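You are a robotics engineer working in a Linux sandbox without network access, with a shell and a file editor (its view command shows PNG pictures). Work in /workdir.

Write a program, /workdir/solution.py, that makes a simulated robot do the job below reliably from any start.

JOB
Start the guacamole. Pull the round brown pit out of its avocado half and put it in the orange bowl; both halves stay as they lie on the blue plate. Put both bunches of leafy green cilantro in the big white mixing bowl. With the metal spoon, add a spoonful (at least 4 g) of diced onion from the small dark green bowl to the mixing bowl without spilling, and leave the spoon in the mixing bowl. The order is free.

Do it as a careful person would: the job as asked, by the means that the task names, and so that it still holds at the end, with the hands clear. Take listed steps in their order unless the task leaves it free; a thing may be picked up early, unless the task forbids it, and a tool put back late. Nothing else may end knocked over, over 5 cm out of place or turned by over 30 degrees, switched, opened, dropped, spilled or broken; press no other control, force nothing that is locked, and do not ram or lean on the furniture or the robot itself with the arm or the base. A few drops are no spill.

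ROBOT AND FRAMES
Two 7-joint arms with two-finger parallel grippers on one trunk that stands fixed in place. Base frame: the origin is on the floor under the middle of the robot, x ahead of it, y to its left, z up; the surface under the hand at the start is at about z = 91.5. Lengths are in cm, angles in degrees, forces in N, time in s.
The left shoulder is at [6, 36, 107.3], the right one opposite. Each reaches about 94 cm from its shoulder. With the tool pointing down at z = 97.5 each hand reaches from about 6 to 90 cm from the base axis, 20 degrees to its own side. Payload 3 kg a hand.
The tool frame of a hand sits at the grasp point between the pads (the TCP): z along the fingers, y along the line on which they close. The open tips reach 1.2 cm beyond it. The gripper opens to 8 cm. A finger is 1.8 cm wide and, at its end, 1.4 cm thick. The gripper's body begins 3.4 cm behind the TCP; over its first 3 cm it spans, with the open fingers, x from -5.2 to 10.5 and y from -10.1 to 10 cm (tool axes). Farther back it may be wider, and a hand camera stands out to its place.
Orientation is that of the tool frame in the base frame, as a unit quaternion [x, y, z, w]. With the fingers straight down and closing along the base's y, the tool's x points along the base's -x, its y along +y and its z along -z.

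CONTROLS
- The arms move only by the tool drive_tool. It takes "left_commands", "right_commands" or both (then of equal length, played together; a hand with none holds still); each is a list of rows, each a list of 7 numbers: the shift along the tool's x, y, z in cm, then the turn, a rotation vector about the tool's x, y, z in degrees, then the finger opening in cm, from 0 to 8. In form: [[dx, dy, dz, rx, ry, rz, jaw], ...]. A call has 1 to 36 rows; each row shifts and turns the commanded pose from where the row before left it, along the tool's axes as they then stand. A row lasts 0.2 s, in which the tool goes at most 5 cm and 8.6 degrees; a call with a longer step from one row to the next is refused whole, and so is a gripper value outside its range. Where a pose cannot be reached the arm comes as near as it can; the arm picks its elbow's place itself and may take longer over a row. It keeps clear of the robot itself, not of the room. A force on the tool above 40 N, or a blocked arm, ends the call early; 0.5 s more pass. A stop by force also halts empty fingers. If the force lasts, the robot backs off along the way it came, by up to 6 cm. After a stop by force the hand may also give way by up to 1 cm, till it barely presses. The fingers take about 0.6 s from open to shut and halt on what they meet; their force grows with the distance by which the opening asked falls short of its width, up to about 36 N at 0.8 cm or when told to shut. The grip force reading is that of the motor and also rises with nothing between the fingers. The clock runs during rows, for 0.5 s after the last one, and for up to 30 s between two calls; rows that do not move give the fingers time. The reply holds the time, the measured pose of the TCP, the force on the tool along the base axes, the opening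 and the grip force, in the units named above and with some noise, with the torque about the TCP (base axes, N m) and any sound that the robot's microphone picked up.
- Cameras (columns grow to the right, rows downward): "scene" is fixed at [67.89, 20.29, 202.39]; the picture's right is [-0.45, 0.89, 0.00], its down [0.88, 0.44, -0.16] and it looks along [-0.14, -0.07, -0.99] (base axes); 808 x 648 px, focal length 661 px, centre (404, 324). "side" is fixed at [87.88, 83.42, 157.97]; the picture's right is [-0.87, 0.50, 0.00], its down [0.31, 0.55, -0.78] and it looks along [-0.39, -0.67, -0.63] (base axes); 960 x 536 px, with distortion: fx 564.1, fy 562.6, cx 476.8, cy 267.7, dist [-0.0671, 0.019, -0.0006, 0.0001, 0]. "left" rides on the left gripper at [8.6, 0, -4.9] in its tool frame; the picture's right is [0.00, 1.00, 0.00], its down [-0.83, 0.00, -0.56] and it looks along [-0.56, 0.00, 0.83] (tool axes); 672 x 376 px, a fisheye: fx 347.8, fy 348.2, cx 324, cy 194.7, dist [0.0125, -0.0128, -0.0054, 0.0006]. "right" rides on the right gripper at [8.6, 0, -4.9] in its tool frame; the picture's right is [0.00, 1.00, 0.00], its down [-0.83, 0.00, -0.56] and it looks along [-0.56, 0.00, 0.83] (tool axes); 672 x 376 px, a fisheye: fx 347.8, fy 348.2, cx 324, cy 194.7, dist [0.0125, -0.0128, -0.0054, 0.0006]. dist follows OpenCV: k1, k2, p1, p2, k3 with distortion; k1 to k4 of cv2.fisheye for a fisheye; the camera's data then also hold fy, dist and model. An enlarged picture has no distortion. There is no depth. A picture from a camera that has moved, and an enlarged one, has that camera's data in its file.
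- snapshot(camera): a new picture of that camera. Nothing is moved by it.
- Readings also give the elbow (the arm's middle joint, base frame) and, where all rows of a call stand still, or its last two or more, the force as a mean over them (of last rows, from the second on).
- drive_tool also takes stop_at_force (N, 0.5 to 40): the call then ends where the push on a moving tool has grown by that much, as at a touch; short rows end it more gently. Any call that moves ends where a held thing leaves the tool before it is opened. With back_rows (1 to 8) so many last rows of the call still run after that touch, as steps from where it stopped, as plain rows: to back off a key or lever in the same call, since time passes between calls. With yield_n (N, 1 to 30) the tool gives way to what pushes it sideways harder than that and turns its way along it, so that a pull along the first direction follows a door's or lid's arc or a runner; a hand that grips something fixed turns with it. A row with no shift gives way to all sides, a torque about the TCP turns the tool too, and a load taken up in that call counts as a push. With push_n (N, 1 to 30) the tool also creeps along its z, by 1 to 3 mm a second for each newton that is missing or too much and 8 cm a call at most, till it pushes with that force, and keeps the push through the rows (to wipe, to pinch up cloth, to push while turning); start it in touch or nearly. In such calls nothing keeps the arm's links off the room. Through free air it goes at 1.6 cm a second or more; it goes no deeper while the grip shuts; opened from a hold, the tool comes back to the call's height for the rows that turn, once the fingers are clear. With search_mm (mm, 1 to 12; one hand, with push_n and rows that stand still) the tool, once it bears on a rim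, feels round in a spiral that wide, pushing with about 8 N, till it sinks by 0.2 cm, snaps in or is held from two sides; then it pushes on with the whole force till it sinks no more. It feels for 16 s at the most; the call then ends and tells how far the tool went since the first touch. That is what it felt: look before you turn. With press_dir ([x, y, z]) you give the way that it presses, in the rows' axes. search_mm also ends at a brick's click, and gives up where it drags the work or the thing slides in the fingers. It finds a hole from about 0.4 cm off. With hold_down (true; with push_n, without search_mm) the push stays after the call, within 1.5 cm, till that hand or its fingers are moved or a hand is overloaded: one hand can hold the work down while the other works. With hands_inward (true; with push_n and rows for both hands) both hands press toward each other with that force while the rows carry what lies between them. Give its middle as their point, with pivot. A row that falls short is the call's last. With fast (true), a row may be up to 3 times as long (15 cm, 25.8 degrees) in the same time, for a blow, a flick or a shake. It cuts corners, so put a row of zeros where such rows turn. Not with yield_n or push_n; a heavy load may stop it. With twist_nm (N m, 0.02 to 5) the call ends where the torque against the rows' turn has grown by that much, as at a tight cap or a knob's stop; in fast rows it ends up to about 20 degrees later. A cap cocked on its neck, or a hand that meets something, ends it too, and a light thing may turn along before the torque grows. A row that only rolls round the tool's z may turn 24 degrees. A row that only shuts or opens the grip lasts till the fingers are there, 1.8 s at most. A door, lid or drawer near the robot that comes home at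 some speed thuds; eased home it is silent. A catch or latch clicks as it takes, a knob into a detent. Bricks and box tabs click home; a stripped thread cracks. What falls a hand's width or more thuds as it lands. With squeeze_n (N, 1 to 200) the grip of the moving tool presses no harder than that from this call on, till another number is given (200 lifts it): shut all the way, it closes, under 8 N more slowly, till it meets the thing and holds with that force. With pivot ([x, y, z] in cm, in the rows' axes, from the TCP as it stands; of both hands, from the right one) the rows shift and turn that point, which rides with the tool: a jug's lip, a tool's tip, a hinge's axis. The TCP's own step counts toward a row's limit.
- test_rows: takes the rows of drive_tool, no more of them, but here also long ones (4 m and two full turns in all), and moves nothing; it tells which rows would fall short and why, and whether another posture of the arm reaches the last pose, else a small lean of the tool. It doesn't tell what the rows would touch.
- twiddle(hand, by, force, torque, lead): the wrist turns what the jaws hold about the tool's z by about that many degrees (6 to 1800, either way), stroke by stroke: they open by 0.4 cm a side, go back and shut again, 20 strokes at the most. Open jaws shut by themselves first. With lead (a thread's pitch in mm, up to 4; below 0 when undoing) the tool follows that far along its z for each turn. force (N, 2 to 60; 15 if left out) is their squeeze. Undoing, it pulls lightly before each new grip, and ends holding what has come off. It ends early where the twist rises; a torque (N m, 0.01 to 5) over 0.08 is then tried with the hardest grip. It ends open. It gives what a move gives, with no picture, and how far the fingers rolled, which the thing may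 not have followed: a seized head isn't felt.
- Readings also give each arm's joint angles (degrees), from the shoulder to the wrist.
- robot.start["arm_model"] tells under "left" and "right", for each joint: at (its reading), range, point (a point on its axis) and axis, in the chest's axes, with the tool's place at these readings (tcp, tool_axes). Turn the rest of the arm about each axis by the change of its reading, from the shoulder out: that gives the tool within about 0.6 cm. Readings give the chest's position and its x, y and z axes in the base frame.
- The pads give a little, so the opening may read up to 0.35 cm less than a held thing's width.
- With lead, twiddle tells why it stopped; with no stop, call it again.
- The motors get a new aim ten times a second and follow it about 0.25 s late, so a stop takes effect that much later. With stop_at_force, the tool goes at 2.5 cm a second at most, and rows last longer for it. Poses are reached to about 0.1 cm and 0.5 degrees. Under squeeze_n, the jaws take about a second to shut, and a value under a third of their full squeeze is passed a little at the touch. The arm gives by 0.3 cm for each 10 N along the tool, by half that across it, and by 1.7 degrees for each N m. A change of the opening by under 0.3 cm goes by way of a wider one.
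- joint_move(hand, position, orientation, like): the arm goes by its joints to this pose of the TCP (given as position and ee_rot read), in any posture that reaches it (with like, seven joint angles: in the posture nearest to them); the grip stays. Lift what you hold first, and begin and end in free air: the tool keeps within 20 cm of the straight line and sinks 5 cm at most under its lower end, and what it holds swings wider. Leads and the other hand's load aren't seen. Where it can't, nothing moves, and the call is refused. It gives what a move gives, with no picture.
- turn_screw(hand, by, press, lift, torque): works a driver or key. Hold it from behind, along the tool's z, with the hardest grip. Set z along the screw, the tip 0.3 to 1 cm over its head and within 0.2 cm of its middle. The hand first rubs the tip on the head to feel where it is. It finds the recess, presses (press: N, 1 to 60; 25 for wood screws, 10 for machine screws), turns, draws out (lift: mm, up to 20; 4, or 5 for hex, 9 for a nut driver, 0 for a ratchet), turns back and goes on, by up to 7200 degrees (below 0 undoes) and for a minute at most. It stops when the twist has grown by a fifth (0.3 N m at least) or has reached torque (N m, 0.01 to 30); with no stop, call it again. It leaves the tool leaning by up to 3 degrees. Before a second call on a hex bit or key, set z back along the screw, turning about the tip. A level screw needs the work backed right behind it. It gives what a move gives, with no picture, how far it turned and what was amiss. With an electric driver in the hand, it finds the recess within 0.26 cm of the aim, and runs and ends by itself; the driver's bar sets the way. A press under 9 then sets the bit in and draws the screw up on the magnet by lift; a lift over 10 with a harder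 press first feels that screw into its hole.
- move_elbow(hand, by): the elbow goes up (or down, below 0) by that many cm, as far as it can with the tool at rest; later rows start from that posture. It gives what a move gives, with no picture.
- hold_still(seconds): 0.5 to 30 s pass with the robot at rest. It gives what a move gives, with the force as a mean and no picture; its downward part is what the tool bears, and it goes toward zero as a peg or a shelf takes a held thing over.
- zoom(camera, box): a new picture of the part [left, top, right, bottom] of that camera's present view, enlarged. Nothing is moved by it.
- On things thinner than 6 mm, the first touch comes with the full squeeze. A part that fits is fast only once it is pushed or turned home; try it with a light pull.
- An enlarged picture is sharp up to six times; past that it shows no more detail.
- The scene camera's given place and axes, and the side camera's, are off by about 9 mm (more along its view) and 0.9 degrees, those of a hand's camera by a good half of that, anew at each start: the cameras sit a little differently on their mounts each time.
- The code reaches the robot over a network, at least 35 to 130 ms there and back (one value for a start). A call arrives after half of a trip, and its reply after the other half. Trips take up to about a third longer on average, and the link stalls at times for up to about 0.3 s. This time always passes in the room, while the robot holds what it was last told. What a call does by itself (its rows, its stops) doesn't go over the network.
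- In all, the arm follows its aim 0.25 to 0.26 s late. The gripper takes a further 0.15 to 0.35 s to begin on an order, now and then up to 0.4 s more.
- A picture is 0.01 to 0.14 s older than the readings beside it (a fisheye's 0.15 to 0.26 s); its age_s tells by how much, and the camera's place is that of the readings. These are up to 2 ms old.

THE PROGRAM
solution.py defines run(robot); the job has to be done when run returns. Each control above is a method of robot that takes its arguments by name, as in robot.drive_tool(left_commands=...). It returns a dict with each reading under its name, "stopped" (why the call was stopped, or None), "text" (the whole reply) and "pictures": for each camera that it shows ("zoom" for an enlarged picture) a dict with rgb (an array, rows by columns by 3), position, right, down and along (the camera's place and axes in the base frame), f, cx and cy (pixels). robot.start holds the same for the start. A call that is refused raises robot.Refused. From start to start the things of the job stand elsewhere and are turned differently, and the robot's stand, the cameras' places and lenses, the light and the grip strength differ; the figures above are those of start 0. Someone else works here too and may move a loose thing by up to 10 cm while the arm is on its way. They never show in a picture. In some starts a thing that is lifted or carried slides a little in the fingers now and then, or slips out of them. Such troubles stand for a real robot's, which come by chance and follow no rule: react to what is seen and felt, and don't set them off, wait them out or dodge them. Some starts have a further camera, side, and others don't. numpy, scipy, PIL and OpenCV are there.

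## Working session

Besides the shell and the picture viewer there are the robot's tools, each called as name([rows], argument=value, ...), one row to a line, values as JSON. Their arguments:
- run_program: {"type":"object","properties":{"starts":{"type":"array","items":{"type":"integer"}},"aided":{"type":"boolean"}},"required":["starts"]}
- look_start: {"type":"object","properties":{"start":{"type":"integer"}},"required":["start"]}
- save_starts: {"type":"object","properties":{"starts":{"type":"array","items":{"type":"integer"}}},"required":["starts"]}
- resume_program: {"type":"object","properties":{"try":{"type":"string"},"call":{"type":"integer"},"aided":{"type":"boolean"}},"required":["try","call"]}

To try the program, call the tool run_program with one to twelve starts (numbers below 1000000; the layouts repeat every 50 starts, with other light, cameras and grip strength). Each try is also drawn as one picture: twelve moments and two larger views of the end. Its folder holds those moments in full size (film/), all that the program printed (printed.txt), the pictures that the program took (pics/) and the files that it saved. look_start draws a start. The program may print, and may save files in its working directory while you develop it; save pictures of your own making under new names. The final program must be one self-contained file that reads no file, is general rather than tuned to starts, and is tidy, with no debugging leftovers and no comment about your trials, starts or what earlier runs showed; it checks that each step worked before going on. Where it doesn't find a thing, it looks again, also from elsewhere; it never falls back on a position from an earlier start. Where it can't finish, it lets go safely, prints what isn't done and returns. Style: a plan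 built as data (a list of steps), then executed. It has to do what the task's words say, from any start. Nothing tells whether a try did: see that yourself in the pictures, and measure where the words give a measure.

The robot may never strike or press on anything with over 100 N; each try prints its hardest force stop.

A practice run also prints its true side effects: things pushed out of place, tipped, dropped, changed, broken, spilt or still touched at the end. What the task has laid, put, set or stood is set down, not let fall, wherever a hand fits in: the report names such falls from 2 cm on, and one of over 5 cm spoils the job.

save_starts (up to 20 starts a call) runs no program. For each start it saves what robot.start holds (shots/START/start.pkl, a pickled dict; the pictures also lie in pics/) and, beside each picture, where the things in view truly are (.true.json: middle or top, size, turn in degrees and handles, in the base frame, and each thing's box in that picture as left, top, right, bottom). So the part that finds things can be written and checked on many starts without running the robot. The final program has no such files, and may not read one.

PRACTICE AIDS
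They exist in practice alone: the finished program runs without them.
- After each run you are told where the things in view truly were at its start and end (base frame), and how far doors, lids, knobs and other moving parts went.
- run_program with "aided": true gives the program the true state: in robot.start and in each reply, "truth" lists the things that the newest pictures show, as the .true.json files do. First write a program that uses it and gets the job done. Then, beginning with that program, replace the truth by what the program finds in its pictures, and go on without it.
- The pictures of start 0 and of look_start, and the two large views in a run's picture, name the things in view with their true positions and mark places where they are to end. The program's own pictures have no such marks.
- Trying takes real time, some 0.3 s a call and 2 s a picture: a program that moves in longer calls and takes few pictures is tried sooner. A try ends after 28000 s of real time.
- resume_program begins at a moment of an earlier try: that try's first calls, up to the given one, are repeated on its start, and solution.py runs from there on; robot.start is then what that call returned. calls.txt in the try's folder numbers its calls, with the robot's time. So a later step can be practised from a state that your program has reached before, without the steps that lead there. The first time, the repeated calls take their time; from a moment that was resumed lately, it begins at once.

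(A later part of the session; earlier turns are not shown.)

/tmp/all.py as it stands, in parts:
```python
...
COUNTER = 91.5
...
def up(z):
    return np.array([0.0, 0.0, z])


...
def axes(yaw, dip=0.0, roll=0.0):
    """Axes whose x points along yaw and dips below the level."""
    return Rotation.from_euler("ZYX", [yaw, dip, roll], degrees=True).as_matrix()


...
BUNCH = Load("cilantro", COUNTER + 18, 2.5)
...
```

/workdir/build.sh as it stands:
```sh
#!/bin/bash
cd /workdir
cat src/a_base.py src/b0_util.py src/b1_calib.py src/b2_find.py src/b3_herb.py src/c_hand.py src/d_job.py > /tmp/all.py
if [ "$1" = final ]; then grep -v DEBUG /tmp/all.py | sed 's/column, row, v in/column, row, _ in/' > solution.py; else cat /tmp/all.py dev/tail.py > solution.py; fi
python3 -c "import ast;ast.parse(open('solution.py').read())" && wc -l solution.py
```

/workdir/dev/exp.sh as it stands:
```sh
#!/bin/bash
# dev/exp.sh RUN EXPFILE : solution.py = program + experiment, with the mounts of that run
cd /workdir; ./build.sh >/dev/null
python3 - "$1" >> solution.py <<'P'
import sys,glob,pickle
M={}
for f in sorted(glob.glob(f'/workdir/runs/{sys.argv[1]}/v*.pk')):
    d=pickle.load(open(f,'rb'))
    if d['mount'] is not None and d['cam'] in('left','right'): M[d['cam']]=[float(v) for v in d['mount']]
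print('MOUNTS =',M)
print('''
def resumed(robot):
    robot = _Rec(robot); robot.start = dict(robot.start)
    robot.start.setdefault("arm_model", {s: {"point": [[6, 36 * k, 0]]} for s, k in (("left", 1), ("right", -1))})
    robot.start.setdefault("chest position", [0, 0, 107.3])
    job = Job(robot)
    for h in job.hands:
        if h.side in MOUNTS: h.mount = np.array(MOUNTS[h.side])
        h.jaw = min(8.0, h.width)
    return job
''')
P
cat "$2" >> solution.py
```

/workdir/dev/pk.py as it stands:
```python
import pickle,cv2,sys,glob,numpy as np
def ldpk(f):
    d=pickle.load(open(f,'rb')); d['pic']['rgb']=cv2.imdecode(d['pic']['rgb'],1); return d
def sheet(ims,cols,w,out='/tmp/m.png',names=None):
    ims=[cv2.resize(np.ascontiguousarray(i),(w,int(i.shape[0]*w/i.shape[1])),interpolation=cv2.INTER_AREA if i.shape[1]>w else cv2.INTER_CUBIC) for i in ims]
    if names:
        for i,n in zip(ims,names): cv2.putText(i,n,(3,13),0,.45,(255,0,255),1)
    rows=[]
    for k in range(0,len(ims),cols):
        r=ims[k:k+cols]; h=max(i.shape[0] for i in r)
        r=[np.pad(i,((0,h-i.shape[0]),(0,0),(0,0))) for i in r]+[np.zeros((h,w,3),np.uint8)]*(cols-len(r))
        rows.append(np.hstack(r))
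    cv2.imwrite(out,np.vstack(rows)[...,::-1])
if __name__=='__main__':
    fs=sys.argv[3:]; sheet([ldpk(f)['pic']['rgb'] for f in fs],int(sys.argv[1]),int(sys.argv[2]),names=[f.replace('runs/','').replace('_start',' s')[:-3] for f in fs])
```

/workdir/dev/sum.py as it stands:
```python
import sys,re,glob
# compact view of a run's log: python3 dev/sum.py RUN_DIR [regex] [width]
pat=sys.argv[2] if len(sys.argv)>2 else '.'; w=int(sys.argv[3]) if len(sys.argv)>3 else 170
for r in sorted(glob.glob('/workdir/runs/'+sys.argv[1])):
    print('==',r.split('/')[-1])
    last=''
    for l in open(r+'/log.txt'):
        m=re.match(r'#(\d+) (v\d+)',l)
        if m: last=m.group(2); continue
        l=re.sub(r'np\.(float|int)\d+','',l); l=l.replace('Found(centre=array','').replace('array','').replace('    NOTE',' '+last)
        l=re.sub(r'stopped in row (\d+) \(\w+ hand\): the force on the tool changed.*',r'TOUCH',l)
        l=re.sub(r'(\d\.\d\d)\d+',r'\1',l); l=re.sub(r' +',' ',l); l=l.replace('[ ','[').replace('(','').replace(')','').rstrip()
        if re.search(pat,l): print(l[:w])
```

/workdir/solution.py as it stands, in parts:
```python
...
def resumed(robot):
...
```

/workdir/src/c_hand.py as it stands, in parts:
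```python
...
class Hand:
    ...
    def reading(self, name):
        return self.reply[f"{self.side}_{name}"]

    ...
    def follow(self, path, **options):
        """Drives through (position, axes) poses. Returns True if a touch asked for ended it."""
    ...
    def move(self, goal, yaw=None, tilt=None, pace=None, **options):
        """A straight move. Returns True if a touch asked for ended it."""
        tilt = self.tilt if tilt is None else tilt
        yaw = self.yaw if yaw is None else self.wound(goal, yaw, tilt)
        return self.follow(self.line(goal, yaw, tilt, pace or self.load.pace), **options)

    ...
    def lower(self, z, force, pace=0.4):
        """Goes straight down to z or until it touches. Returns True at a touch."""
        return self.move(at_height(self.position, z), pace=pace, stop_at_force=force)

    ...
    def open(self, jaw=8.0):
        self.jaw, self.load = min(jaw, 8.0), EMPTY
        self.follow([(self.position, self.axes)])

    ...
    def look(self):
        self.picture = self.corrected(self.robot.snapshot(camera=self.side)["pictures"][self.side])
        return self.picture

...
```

View /tmp/m.png

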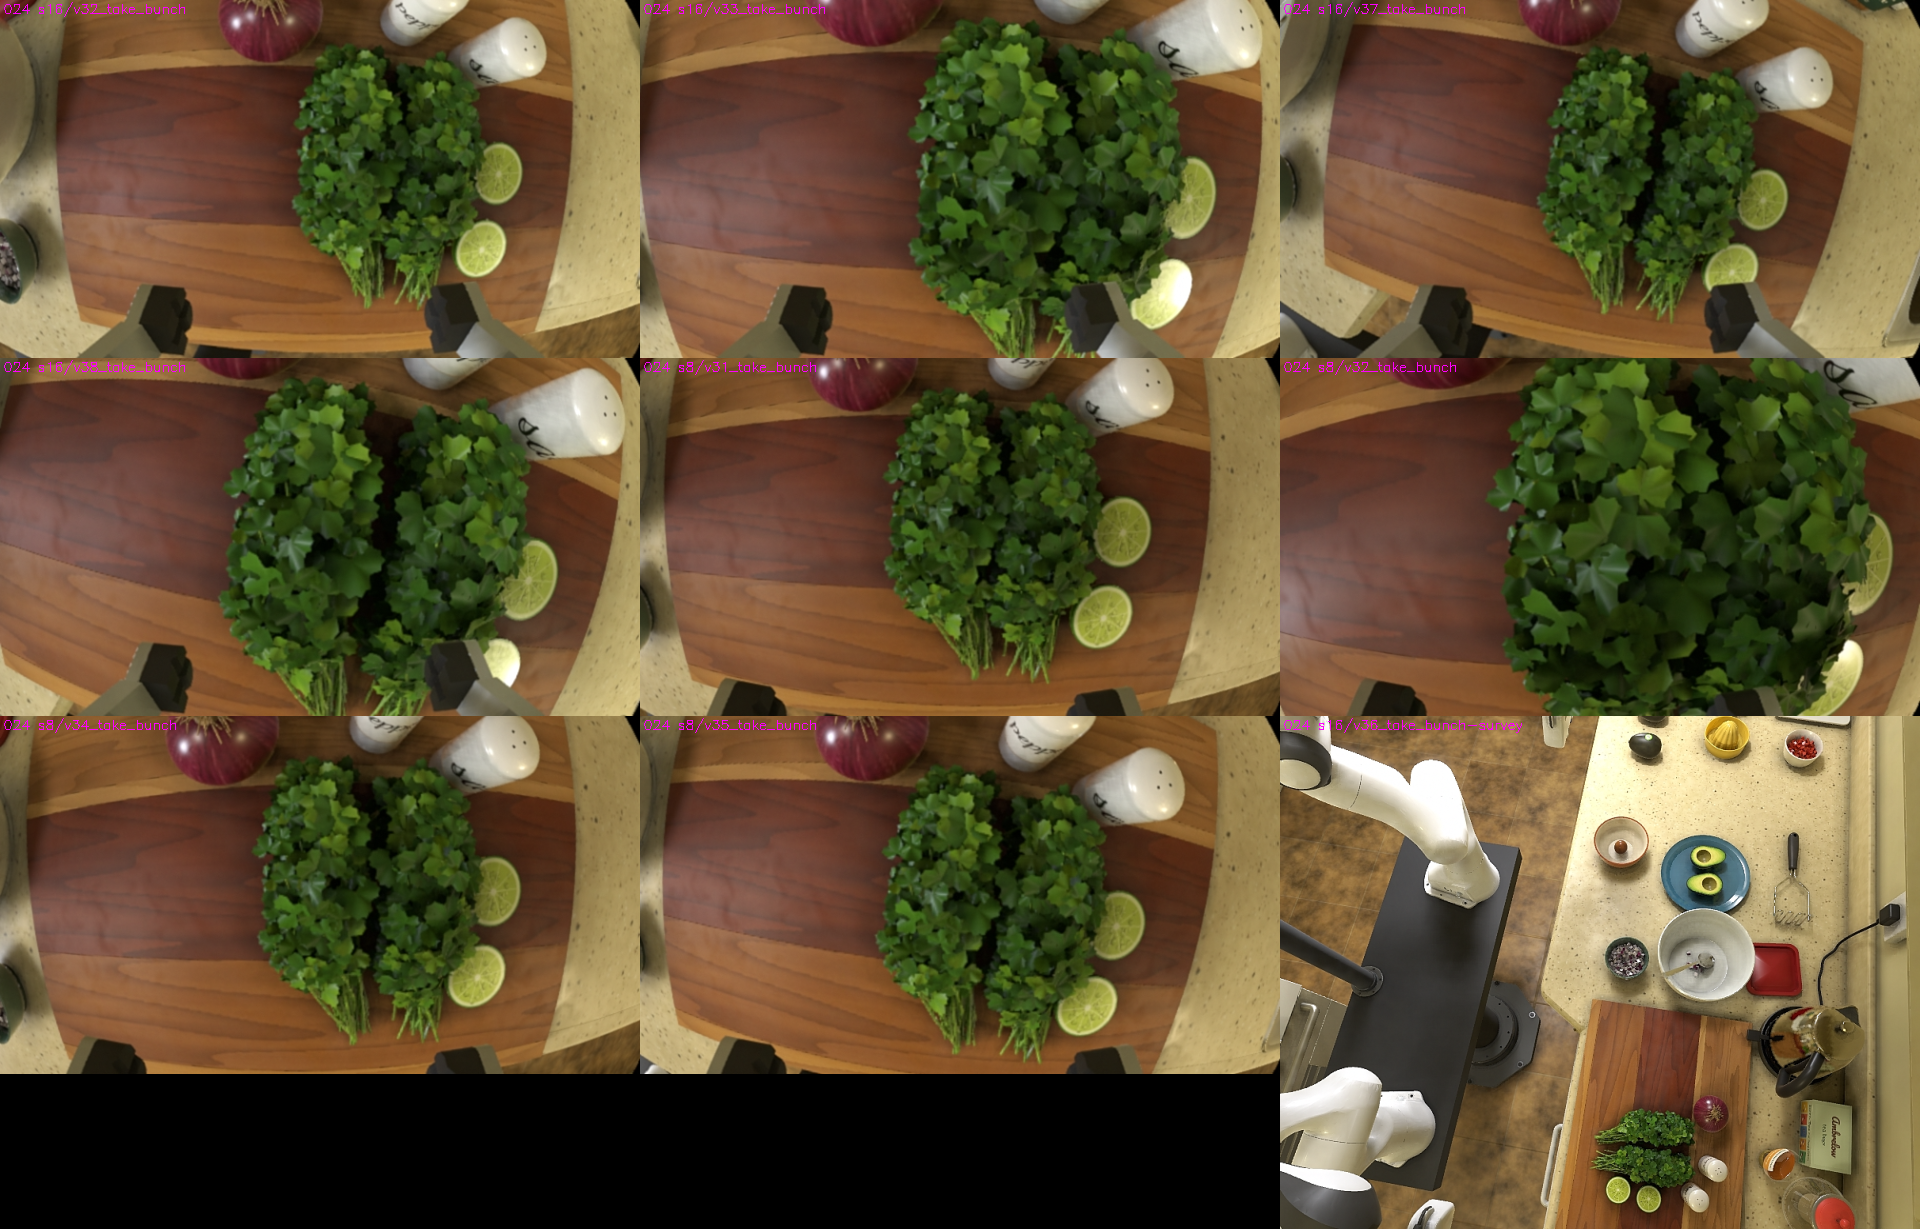

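```bash
cd /workdir && python3 dev/sum.py '02[34]_start*' 'lower<put_bunch|leaf area' 150 | sed 's/move<lower<put_bunch//; s/\[[-0-9 ]*\] TOUCH/T/' | grep -v "area 0.0"; python3 dev/pk.py 3 640 $(for s in 9 18 21 11; do ls runs/024_start$s/v*bunches_are_in_bowl.pk | head -1;  ls runs/024_start$s/v*put_bunch.pk | tail -1; ls runs/024_start$s/v*bunches_are_in_bowl.pk | tail -1; done)
```

```text
== 023_start1
#113 226.3  [68.68 15.16 101.57] w 4.9 F [-0.4, -0.5, -1.0] T
 v34 leaf area 61.14 []
#133 276.2  [71.92 10.44 102.43] w 5.14 F [0.2, 0.1, -0.7] T
 v39 leaf area 139.31 []
== 023_start13
#118 257.6  [62.03 -37.23 102.7 ] w 4.79 F [-0.4, -0.2, -0.5] T
 v34 leaf area 63.53 []
 v39 leaf area 62.20 []
#157 346.9  [56.98 -39.63 102.5 ] w 5.89 F [-0.2, -0.9, 0.0] T
 v44 leaf area 141.84 []
== 023_start4
#115 227.3  [73.6 10.68 101.25] w 4.86 F [0.0, 0.7, -0.6] T
 v34 leaf area 62.34 []
#138 279.3  [76.48 5.41 102.25] w 5.64 F [-0.3, -0.1, -0.6] T
 v40 leaf area 137.28 []
== 023_start6
#123 245.1  [68.32 15.1 101.6 ] w 4.94 F [0.4, 0.6, 0.2] T
 v32 leaf area 56.62 []
#145 297.0  [71.97 10.59 102.44] w 5.75 F [0.2, 0.0, 0.4] T
 v38 leaf area 135.92 []
== 024_start11
#107 211.2  [73.44 10.34 101.55] w 4.81 F [0.2, -0.3, -0.3] T
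 v31 leaf area 60.79 []
#127 262.1  [76.44 5.99 102.29] w 4.83 F [-0.3, 0.8, -0.1] T
 v36 leaf area 148.46 []
== 024_start12
#119 265.4  [73.63 10.61 101.43] w 4.9 F [-0.5, 0.5, -0.5] T
 v33 leaf area 63.31 []
#139 316.6  [76.43 5.13 103.18] w 4.94 F [-0.6, -0.1, -0.8] T
 v38 leaf area 145.04 []
== 024_start14
#133 286.5  [68.43 14.58 101.81] w 4.53 F [0.6, 0.0, 0.6] T
 v35 leaf area 79.85 []
#156 340.0  [72.09 10.2 101.34] w 5.64 F [-0.3, -0.5, -0.7] T
 v41 leaf area 151.62 []
== 024_start15
#119 240.7  [73.68 14.92 101. ] w 4.91 F [-0.3, -0.4, -0.2] T
 v31 leaf area 79.75 []
#142 292.9  [76.98 10.26 102.18] w 5.73 F [1.5, 0.5, 0.6] T
 v37 leaf area 124.37 []
== 024_start16
== 024_start17
#107 218.5  [73.71 19.89 101.46] w 4.83 F [0.2, 0.0, -0.1] T
 v31 leaf area 59.65 []
#127 268.4  [76.82 15.2 102.82] w 5.75 F [0.4, -0.2, 0.6] T
 v36 leaf area 144.14 []
== 024_start18
#125 256.0  [73.66 19.98 101.2 ] w 4.88 F [0.7, -0.2, 0.1] T
 v36 leaf area 80.46 []
#147 307.5  [77.28 16.22 104.39] w 4.8 F [1.5, -0.3, 0.8] T
 v42 leaf area 148.59 []
== 024_start19
#105 221.7  [73.62 19.98 102.97] w 4.88 F [-0.2, 0.8, -0.1] T
 v30 leaf area 61.09 []
 v35 leaf area 53.5 []
#145 316.5  [77.19 15.83 102.44] w 5.73 F [0.4, 0.0, -0.1] T
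 v40 leaf area 140.60 []
== 024_start21
#153 347.5  [73.36 10.22 100.97] w 4.84 F [1.1, 0.6, -0.5] T
 v37 leaf area 78.62 []
#175 400.1  [76.06 5.56 104.66] w 4.81 F [0.8, 0.3, 0.1] T
 v42 leaf area 139.09 []
== 024_start5
#95 208.4  [65.68 -40.09 102.39] w 4.97 F [-0.6, -0.3, -0.4] T
 v26 leaf area 66.0 []
#116 257.4  [60.65 -43.37 102.43] w 5.96 F [0.9, 0.5, 0.2] T
 v31 leaf area 146.57 []
== 024_start8
== 024_start9
#107 225.7  [73.82 20.2 101.09] w 4.83 F [-0.7, -0.7, 1.1] T
 v30 leaf area 58.0 []
#127 275.8  [76.72 15.7 105.79] w 4.7 F [0.3, -0.1, 0.1] T
 v35 leaf area 133.28 []
```

View /tmp/m.png

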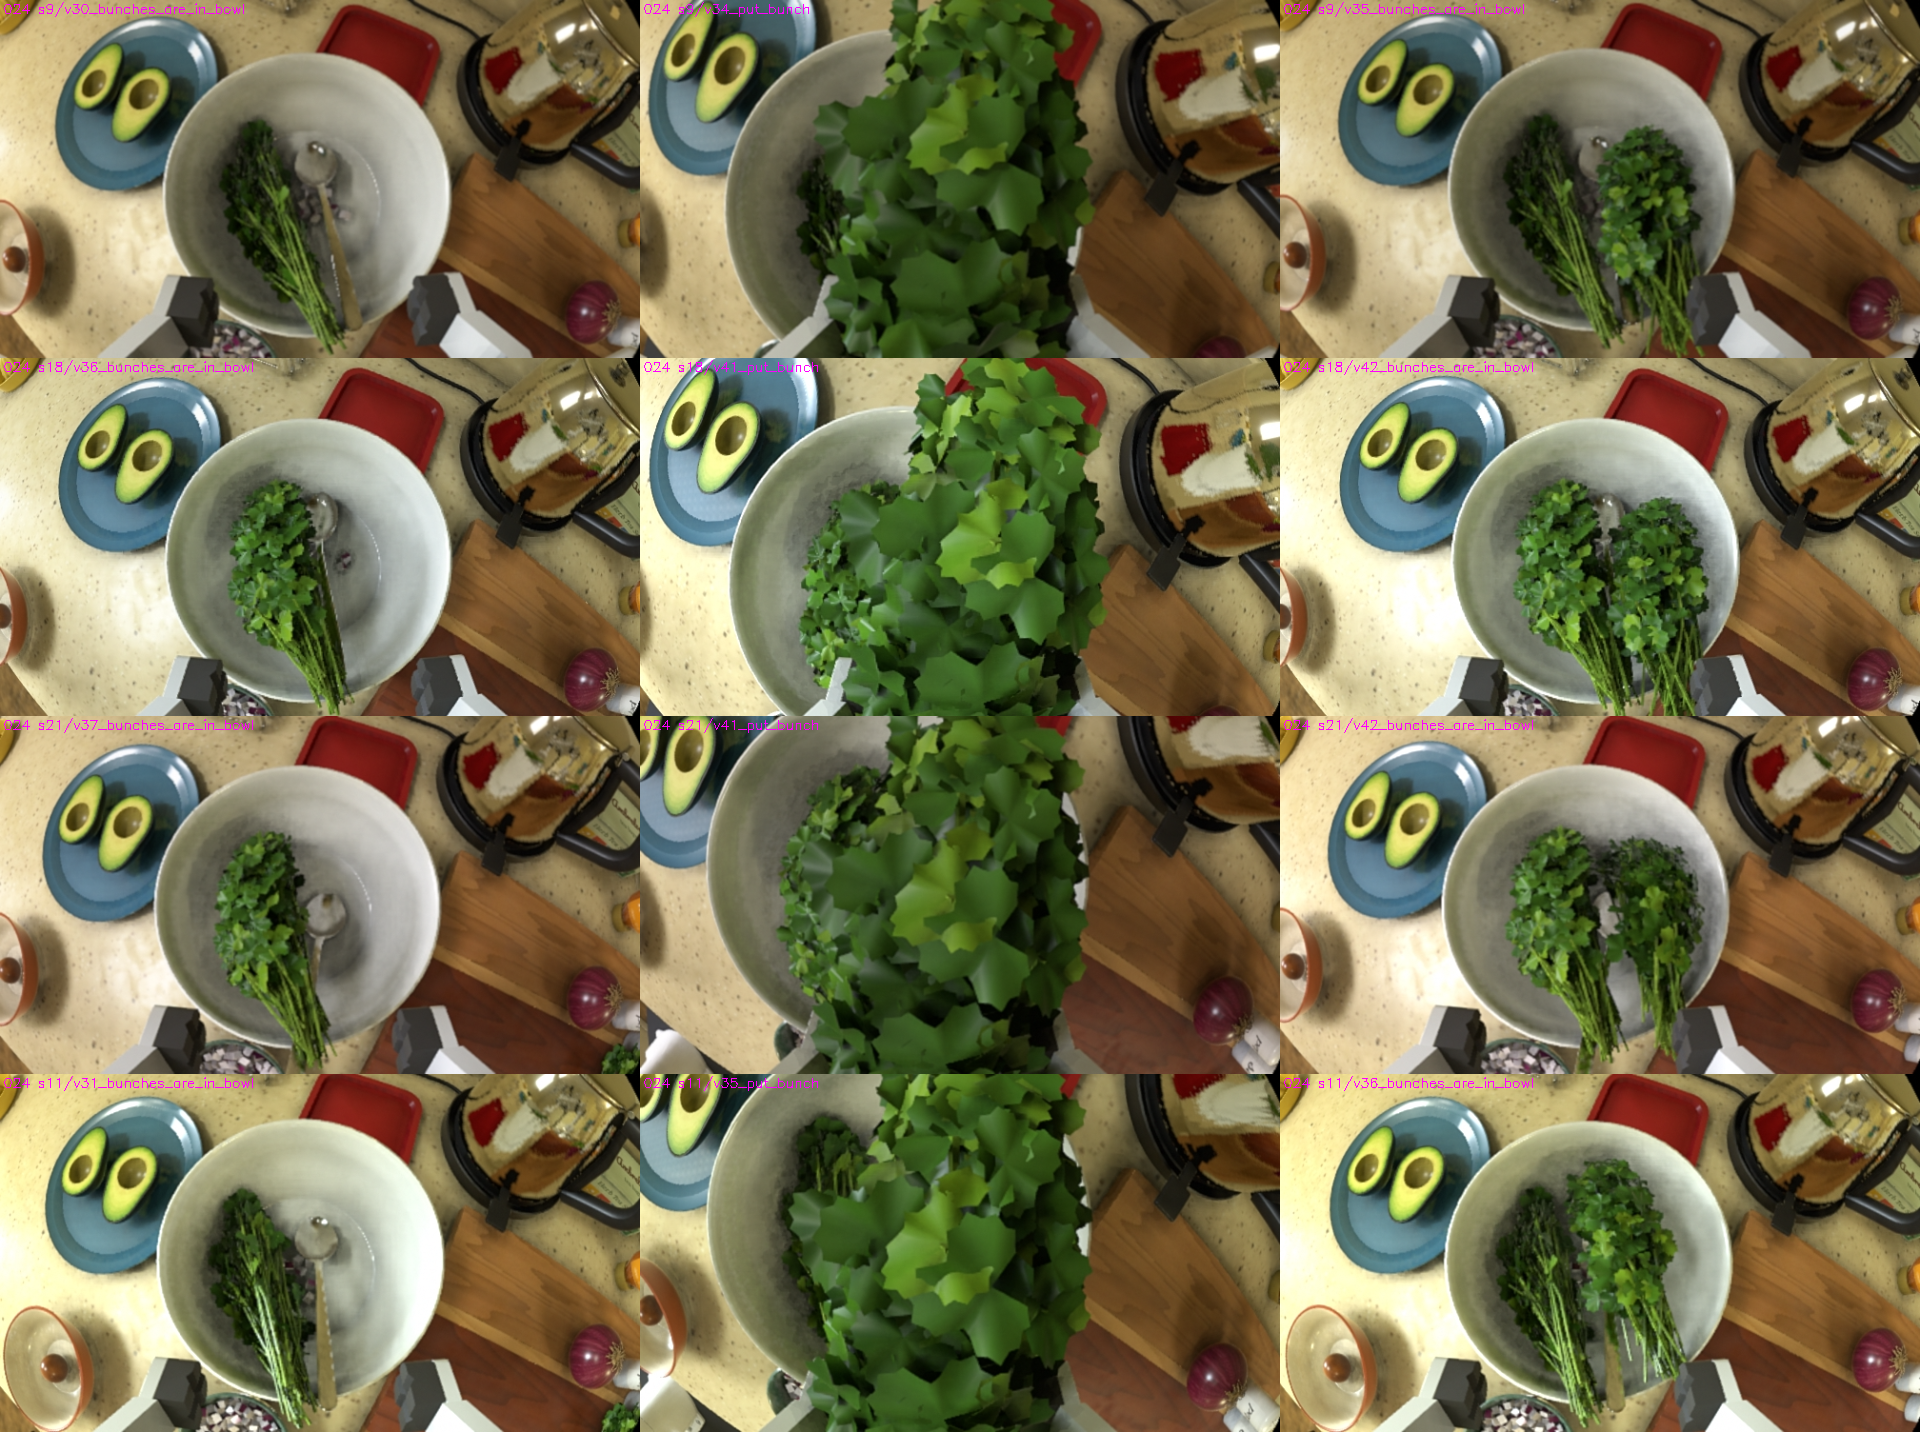

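```bash
cd /workdir && cat > /tmp/e1.py <<'E'
def run(robot):
    job = resumed(robot); h = job.hands[1]; h.jaw = 0.0; h.load = BUNCH
    def say(t): print(t, h.position.round(2), round(h.tilt), h.width, h.reading('force'), h.reading('wrist_torque'), [ (t['centre'], t.get('tilt')) for t in (h.reply.get('truth') or []) if 'cilantro' in t['name']])
    say('start'); h.look()
    h.follow([(h.position, h.axes)] * 3, squeeze_n=2); say('light')
    for k in range(2):
        print(h.lower(COUNTER + 8, 3, 0.5)); say('lower'); h.look()
    h.open(h.width + 1.5); say('open'); h.look()
    h.move(h.position - 6 * h.axes[:, 2] + up(2), pace=1.2); h.look()
E
dev/exp.sh 024_start9 /tmp/e1.py
```

```text
(no output)
```

resume_program(try="runs/024_start9", call=127)

```text
start 9: the program ran to its end; ended at 278 s after 10 calls; force stops 0; side effects: none; picture: runs/030_start9/film.png
truly, at the start (base frame, cm): avocado pit middle [77.0, 40.2, 95.3], turned 180.0 degrees; serving bowl middle [50.5, 46.3, 94.3], turned -31.0 degrees; cilantro bunch middle [69.8, -21.5, 96.7], turned 180.0 degrees; mixing bowl middle [77.0, 19.5, 96.3], turned 180.0 degrees; cilantro bunch middle [69.1, -27.1, 97.3], turned 180.0 degrees; spoon middle [45.8, 23.6, 92.4], turned -107.0 degrees; onion prep bowl middle [59.5, 17.0, 94.0], turned 180.0 degrees; cutting board middle [72.3, -19.0, 92.5], turned -179.0 degrees; lime half middle [65.4, -32.8, 94.8], turned -140.0 degrees; red onion middle [82.5, -14.7, 96.8], turned -160.0 degrees; lime half middle [71.8, -33.4, 94.8], turned 180.0 degrees; unpitted avocado flesh middle [75.8, 40.0, 93.6], turned -172.0 degrees; pepper shaker middle [83.6, -25.3, 98.0], turned -95.0 degrees; avocado skin middle [75.8, 40.0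, 93.5], turned -172.0 degrees; pitted avocado flesh middle [75.9, 48.0, 93.6], turned 12.0 degrees
truly, at the end (base frame, cm): avocado pit middle [50.5, 46.0, 94.1], turned -180.0 degrees; serving bowl middle [50.5, 46.3, 94.3], turned -31.0 degrees; cilantro bunch middle [73.2, 29.7, 97.3], turned -143.0 degrees; mixing bowl middle [78.1, 28.0, 96.3], turned 176.0 degrees; cilantro bunch middle [70.3, -17.1, 97.3], turned 169.0 degrees; spoon middle [77.4, 26.4, 96.5], turned 35.0 degrees; onion prep bowl middle [59.5, 17.0, 94.0], turned 180.0 degrees; kettle switch middle [90.7, 3.8, 95.3], turned to 0.0 degrees (shut 0.0, open 14.0); red tub lid middle [95.0, 21.5, 92.0], turned -172.0 degrees; kettle lid middle [101.7, 3.5, 111.0], turned to -0.0 degrees (shut 0.0, open 82.0); electric kettle middle [99.9, 0.4, 102.5], turned -120.0 degrees; red onion middle [83.0, -14.5, 96.8], turned -157.0 degrees; unpitted avocado flesh middle [75.7, 43.3, 93.6], turned -170.0 degrees; avocado skin middle [75.7, 43.3, 93.5], turned -170.0 degrees; kettle base middle [101.8, 3.8, 92.6], turned -120.0 degrees; cutting board middle [72.3, -19.0, 92.5], turned -179.0 degrees
truly, parts that move: kettle switch turns from 0 (shut) to 14 (open) degrees: 0 at the start, 0 to 0 on the way, 0 at the end; kettle lid turns from 0 (shut) to 82 (open) degrees: -0 at the start, -0 to -0 on the way, -0 at the end
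start [ 76.58  15.64 102.16] 35 0.0 [0.2, -1.6, 0.8] [-0.03, -0.02, -0.04] []
light [ 76.58  15.64 102.16] 35 0.0 [-0.5, -3.1, 0.4] [-0.01, 0.0, 0.03] []
True
lower [ 76.57  15.64 102.15] 35 0.0 [1.3, 0.2, 0.7] [-0.01, 0.01, 0.01] []
True
lower [ 76.58  15.66 102.16] 35 0.0 [-0.1, -1.0, 0.4] [0.01, -0.01, 0.03] []
open [ 76.58  15.66 102.16] 35 1.42 [0.8, -2.3, 1.6] [-0.03, -0.01, -0.01] []
```

```bash
cd /workdir && ls runs/030_start9 runs/030_start9/film; python3 dev/pk.py 2 640 runs/030_start9/v0[14]*.pk; sed -n '118,130p' runs/030_start9/calls.txt | cut -c1-200
```

```text
runs/030_start9:
calls.txt
film
film.png
log.txt
pics
printed.txt
solution.py
v01_.pk
v02_.pk
v03_.pk
v04_.pk
v05_.pk

runs/030_start9/film:
00_0s.png
01_29s.png
02_41s.png
03_59s.png
04_73s.png
05_98s.png
06_115s.png
07_146s.png
08_171s.png
09_203s.png
10_236s.png
11_278s.png
118 250.4 s snapshot
119 255.1 s drive_tool
120 255.9 s drive_tool
121 258.9 s drive_tool
122 259.7 s drive_tool
123 261.4 s drive_tool
124 266.6 s drive_tool
125 266.7 s snapshot
126 268.2 s drive_tool
127 269.4 s drive_tool
128 269.5 s snapshot
129 270.8 s drive_tool
130 272.0 s drive_tool
```

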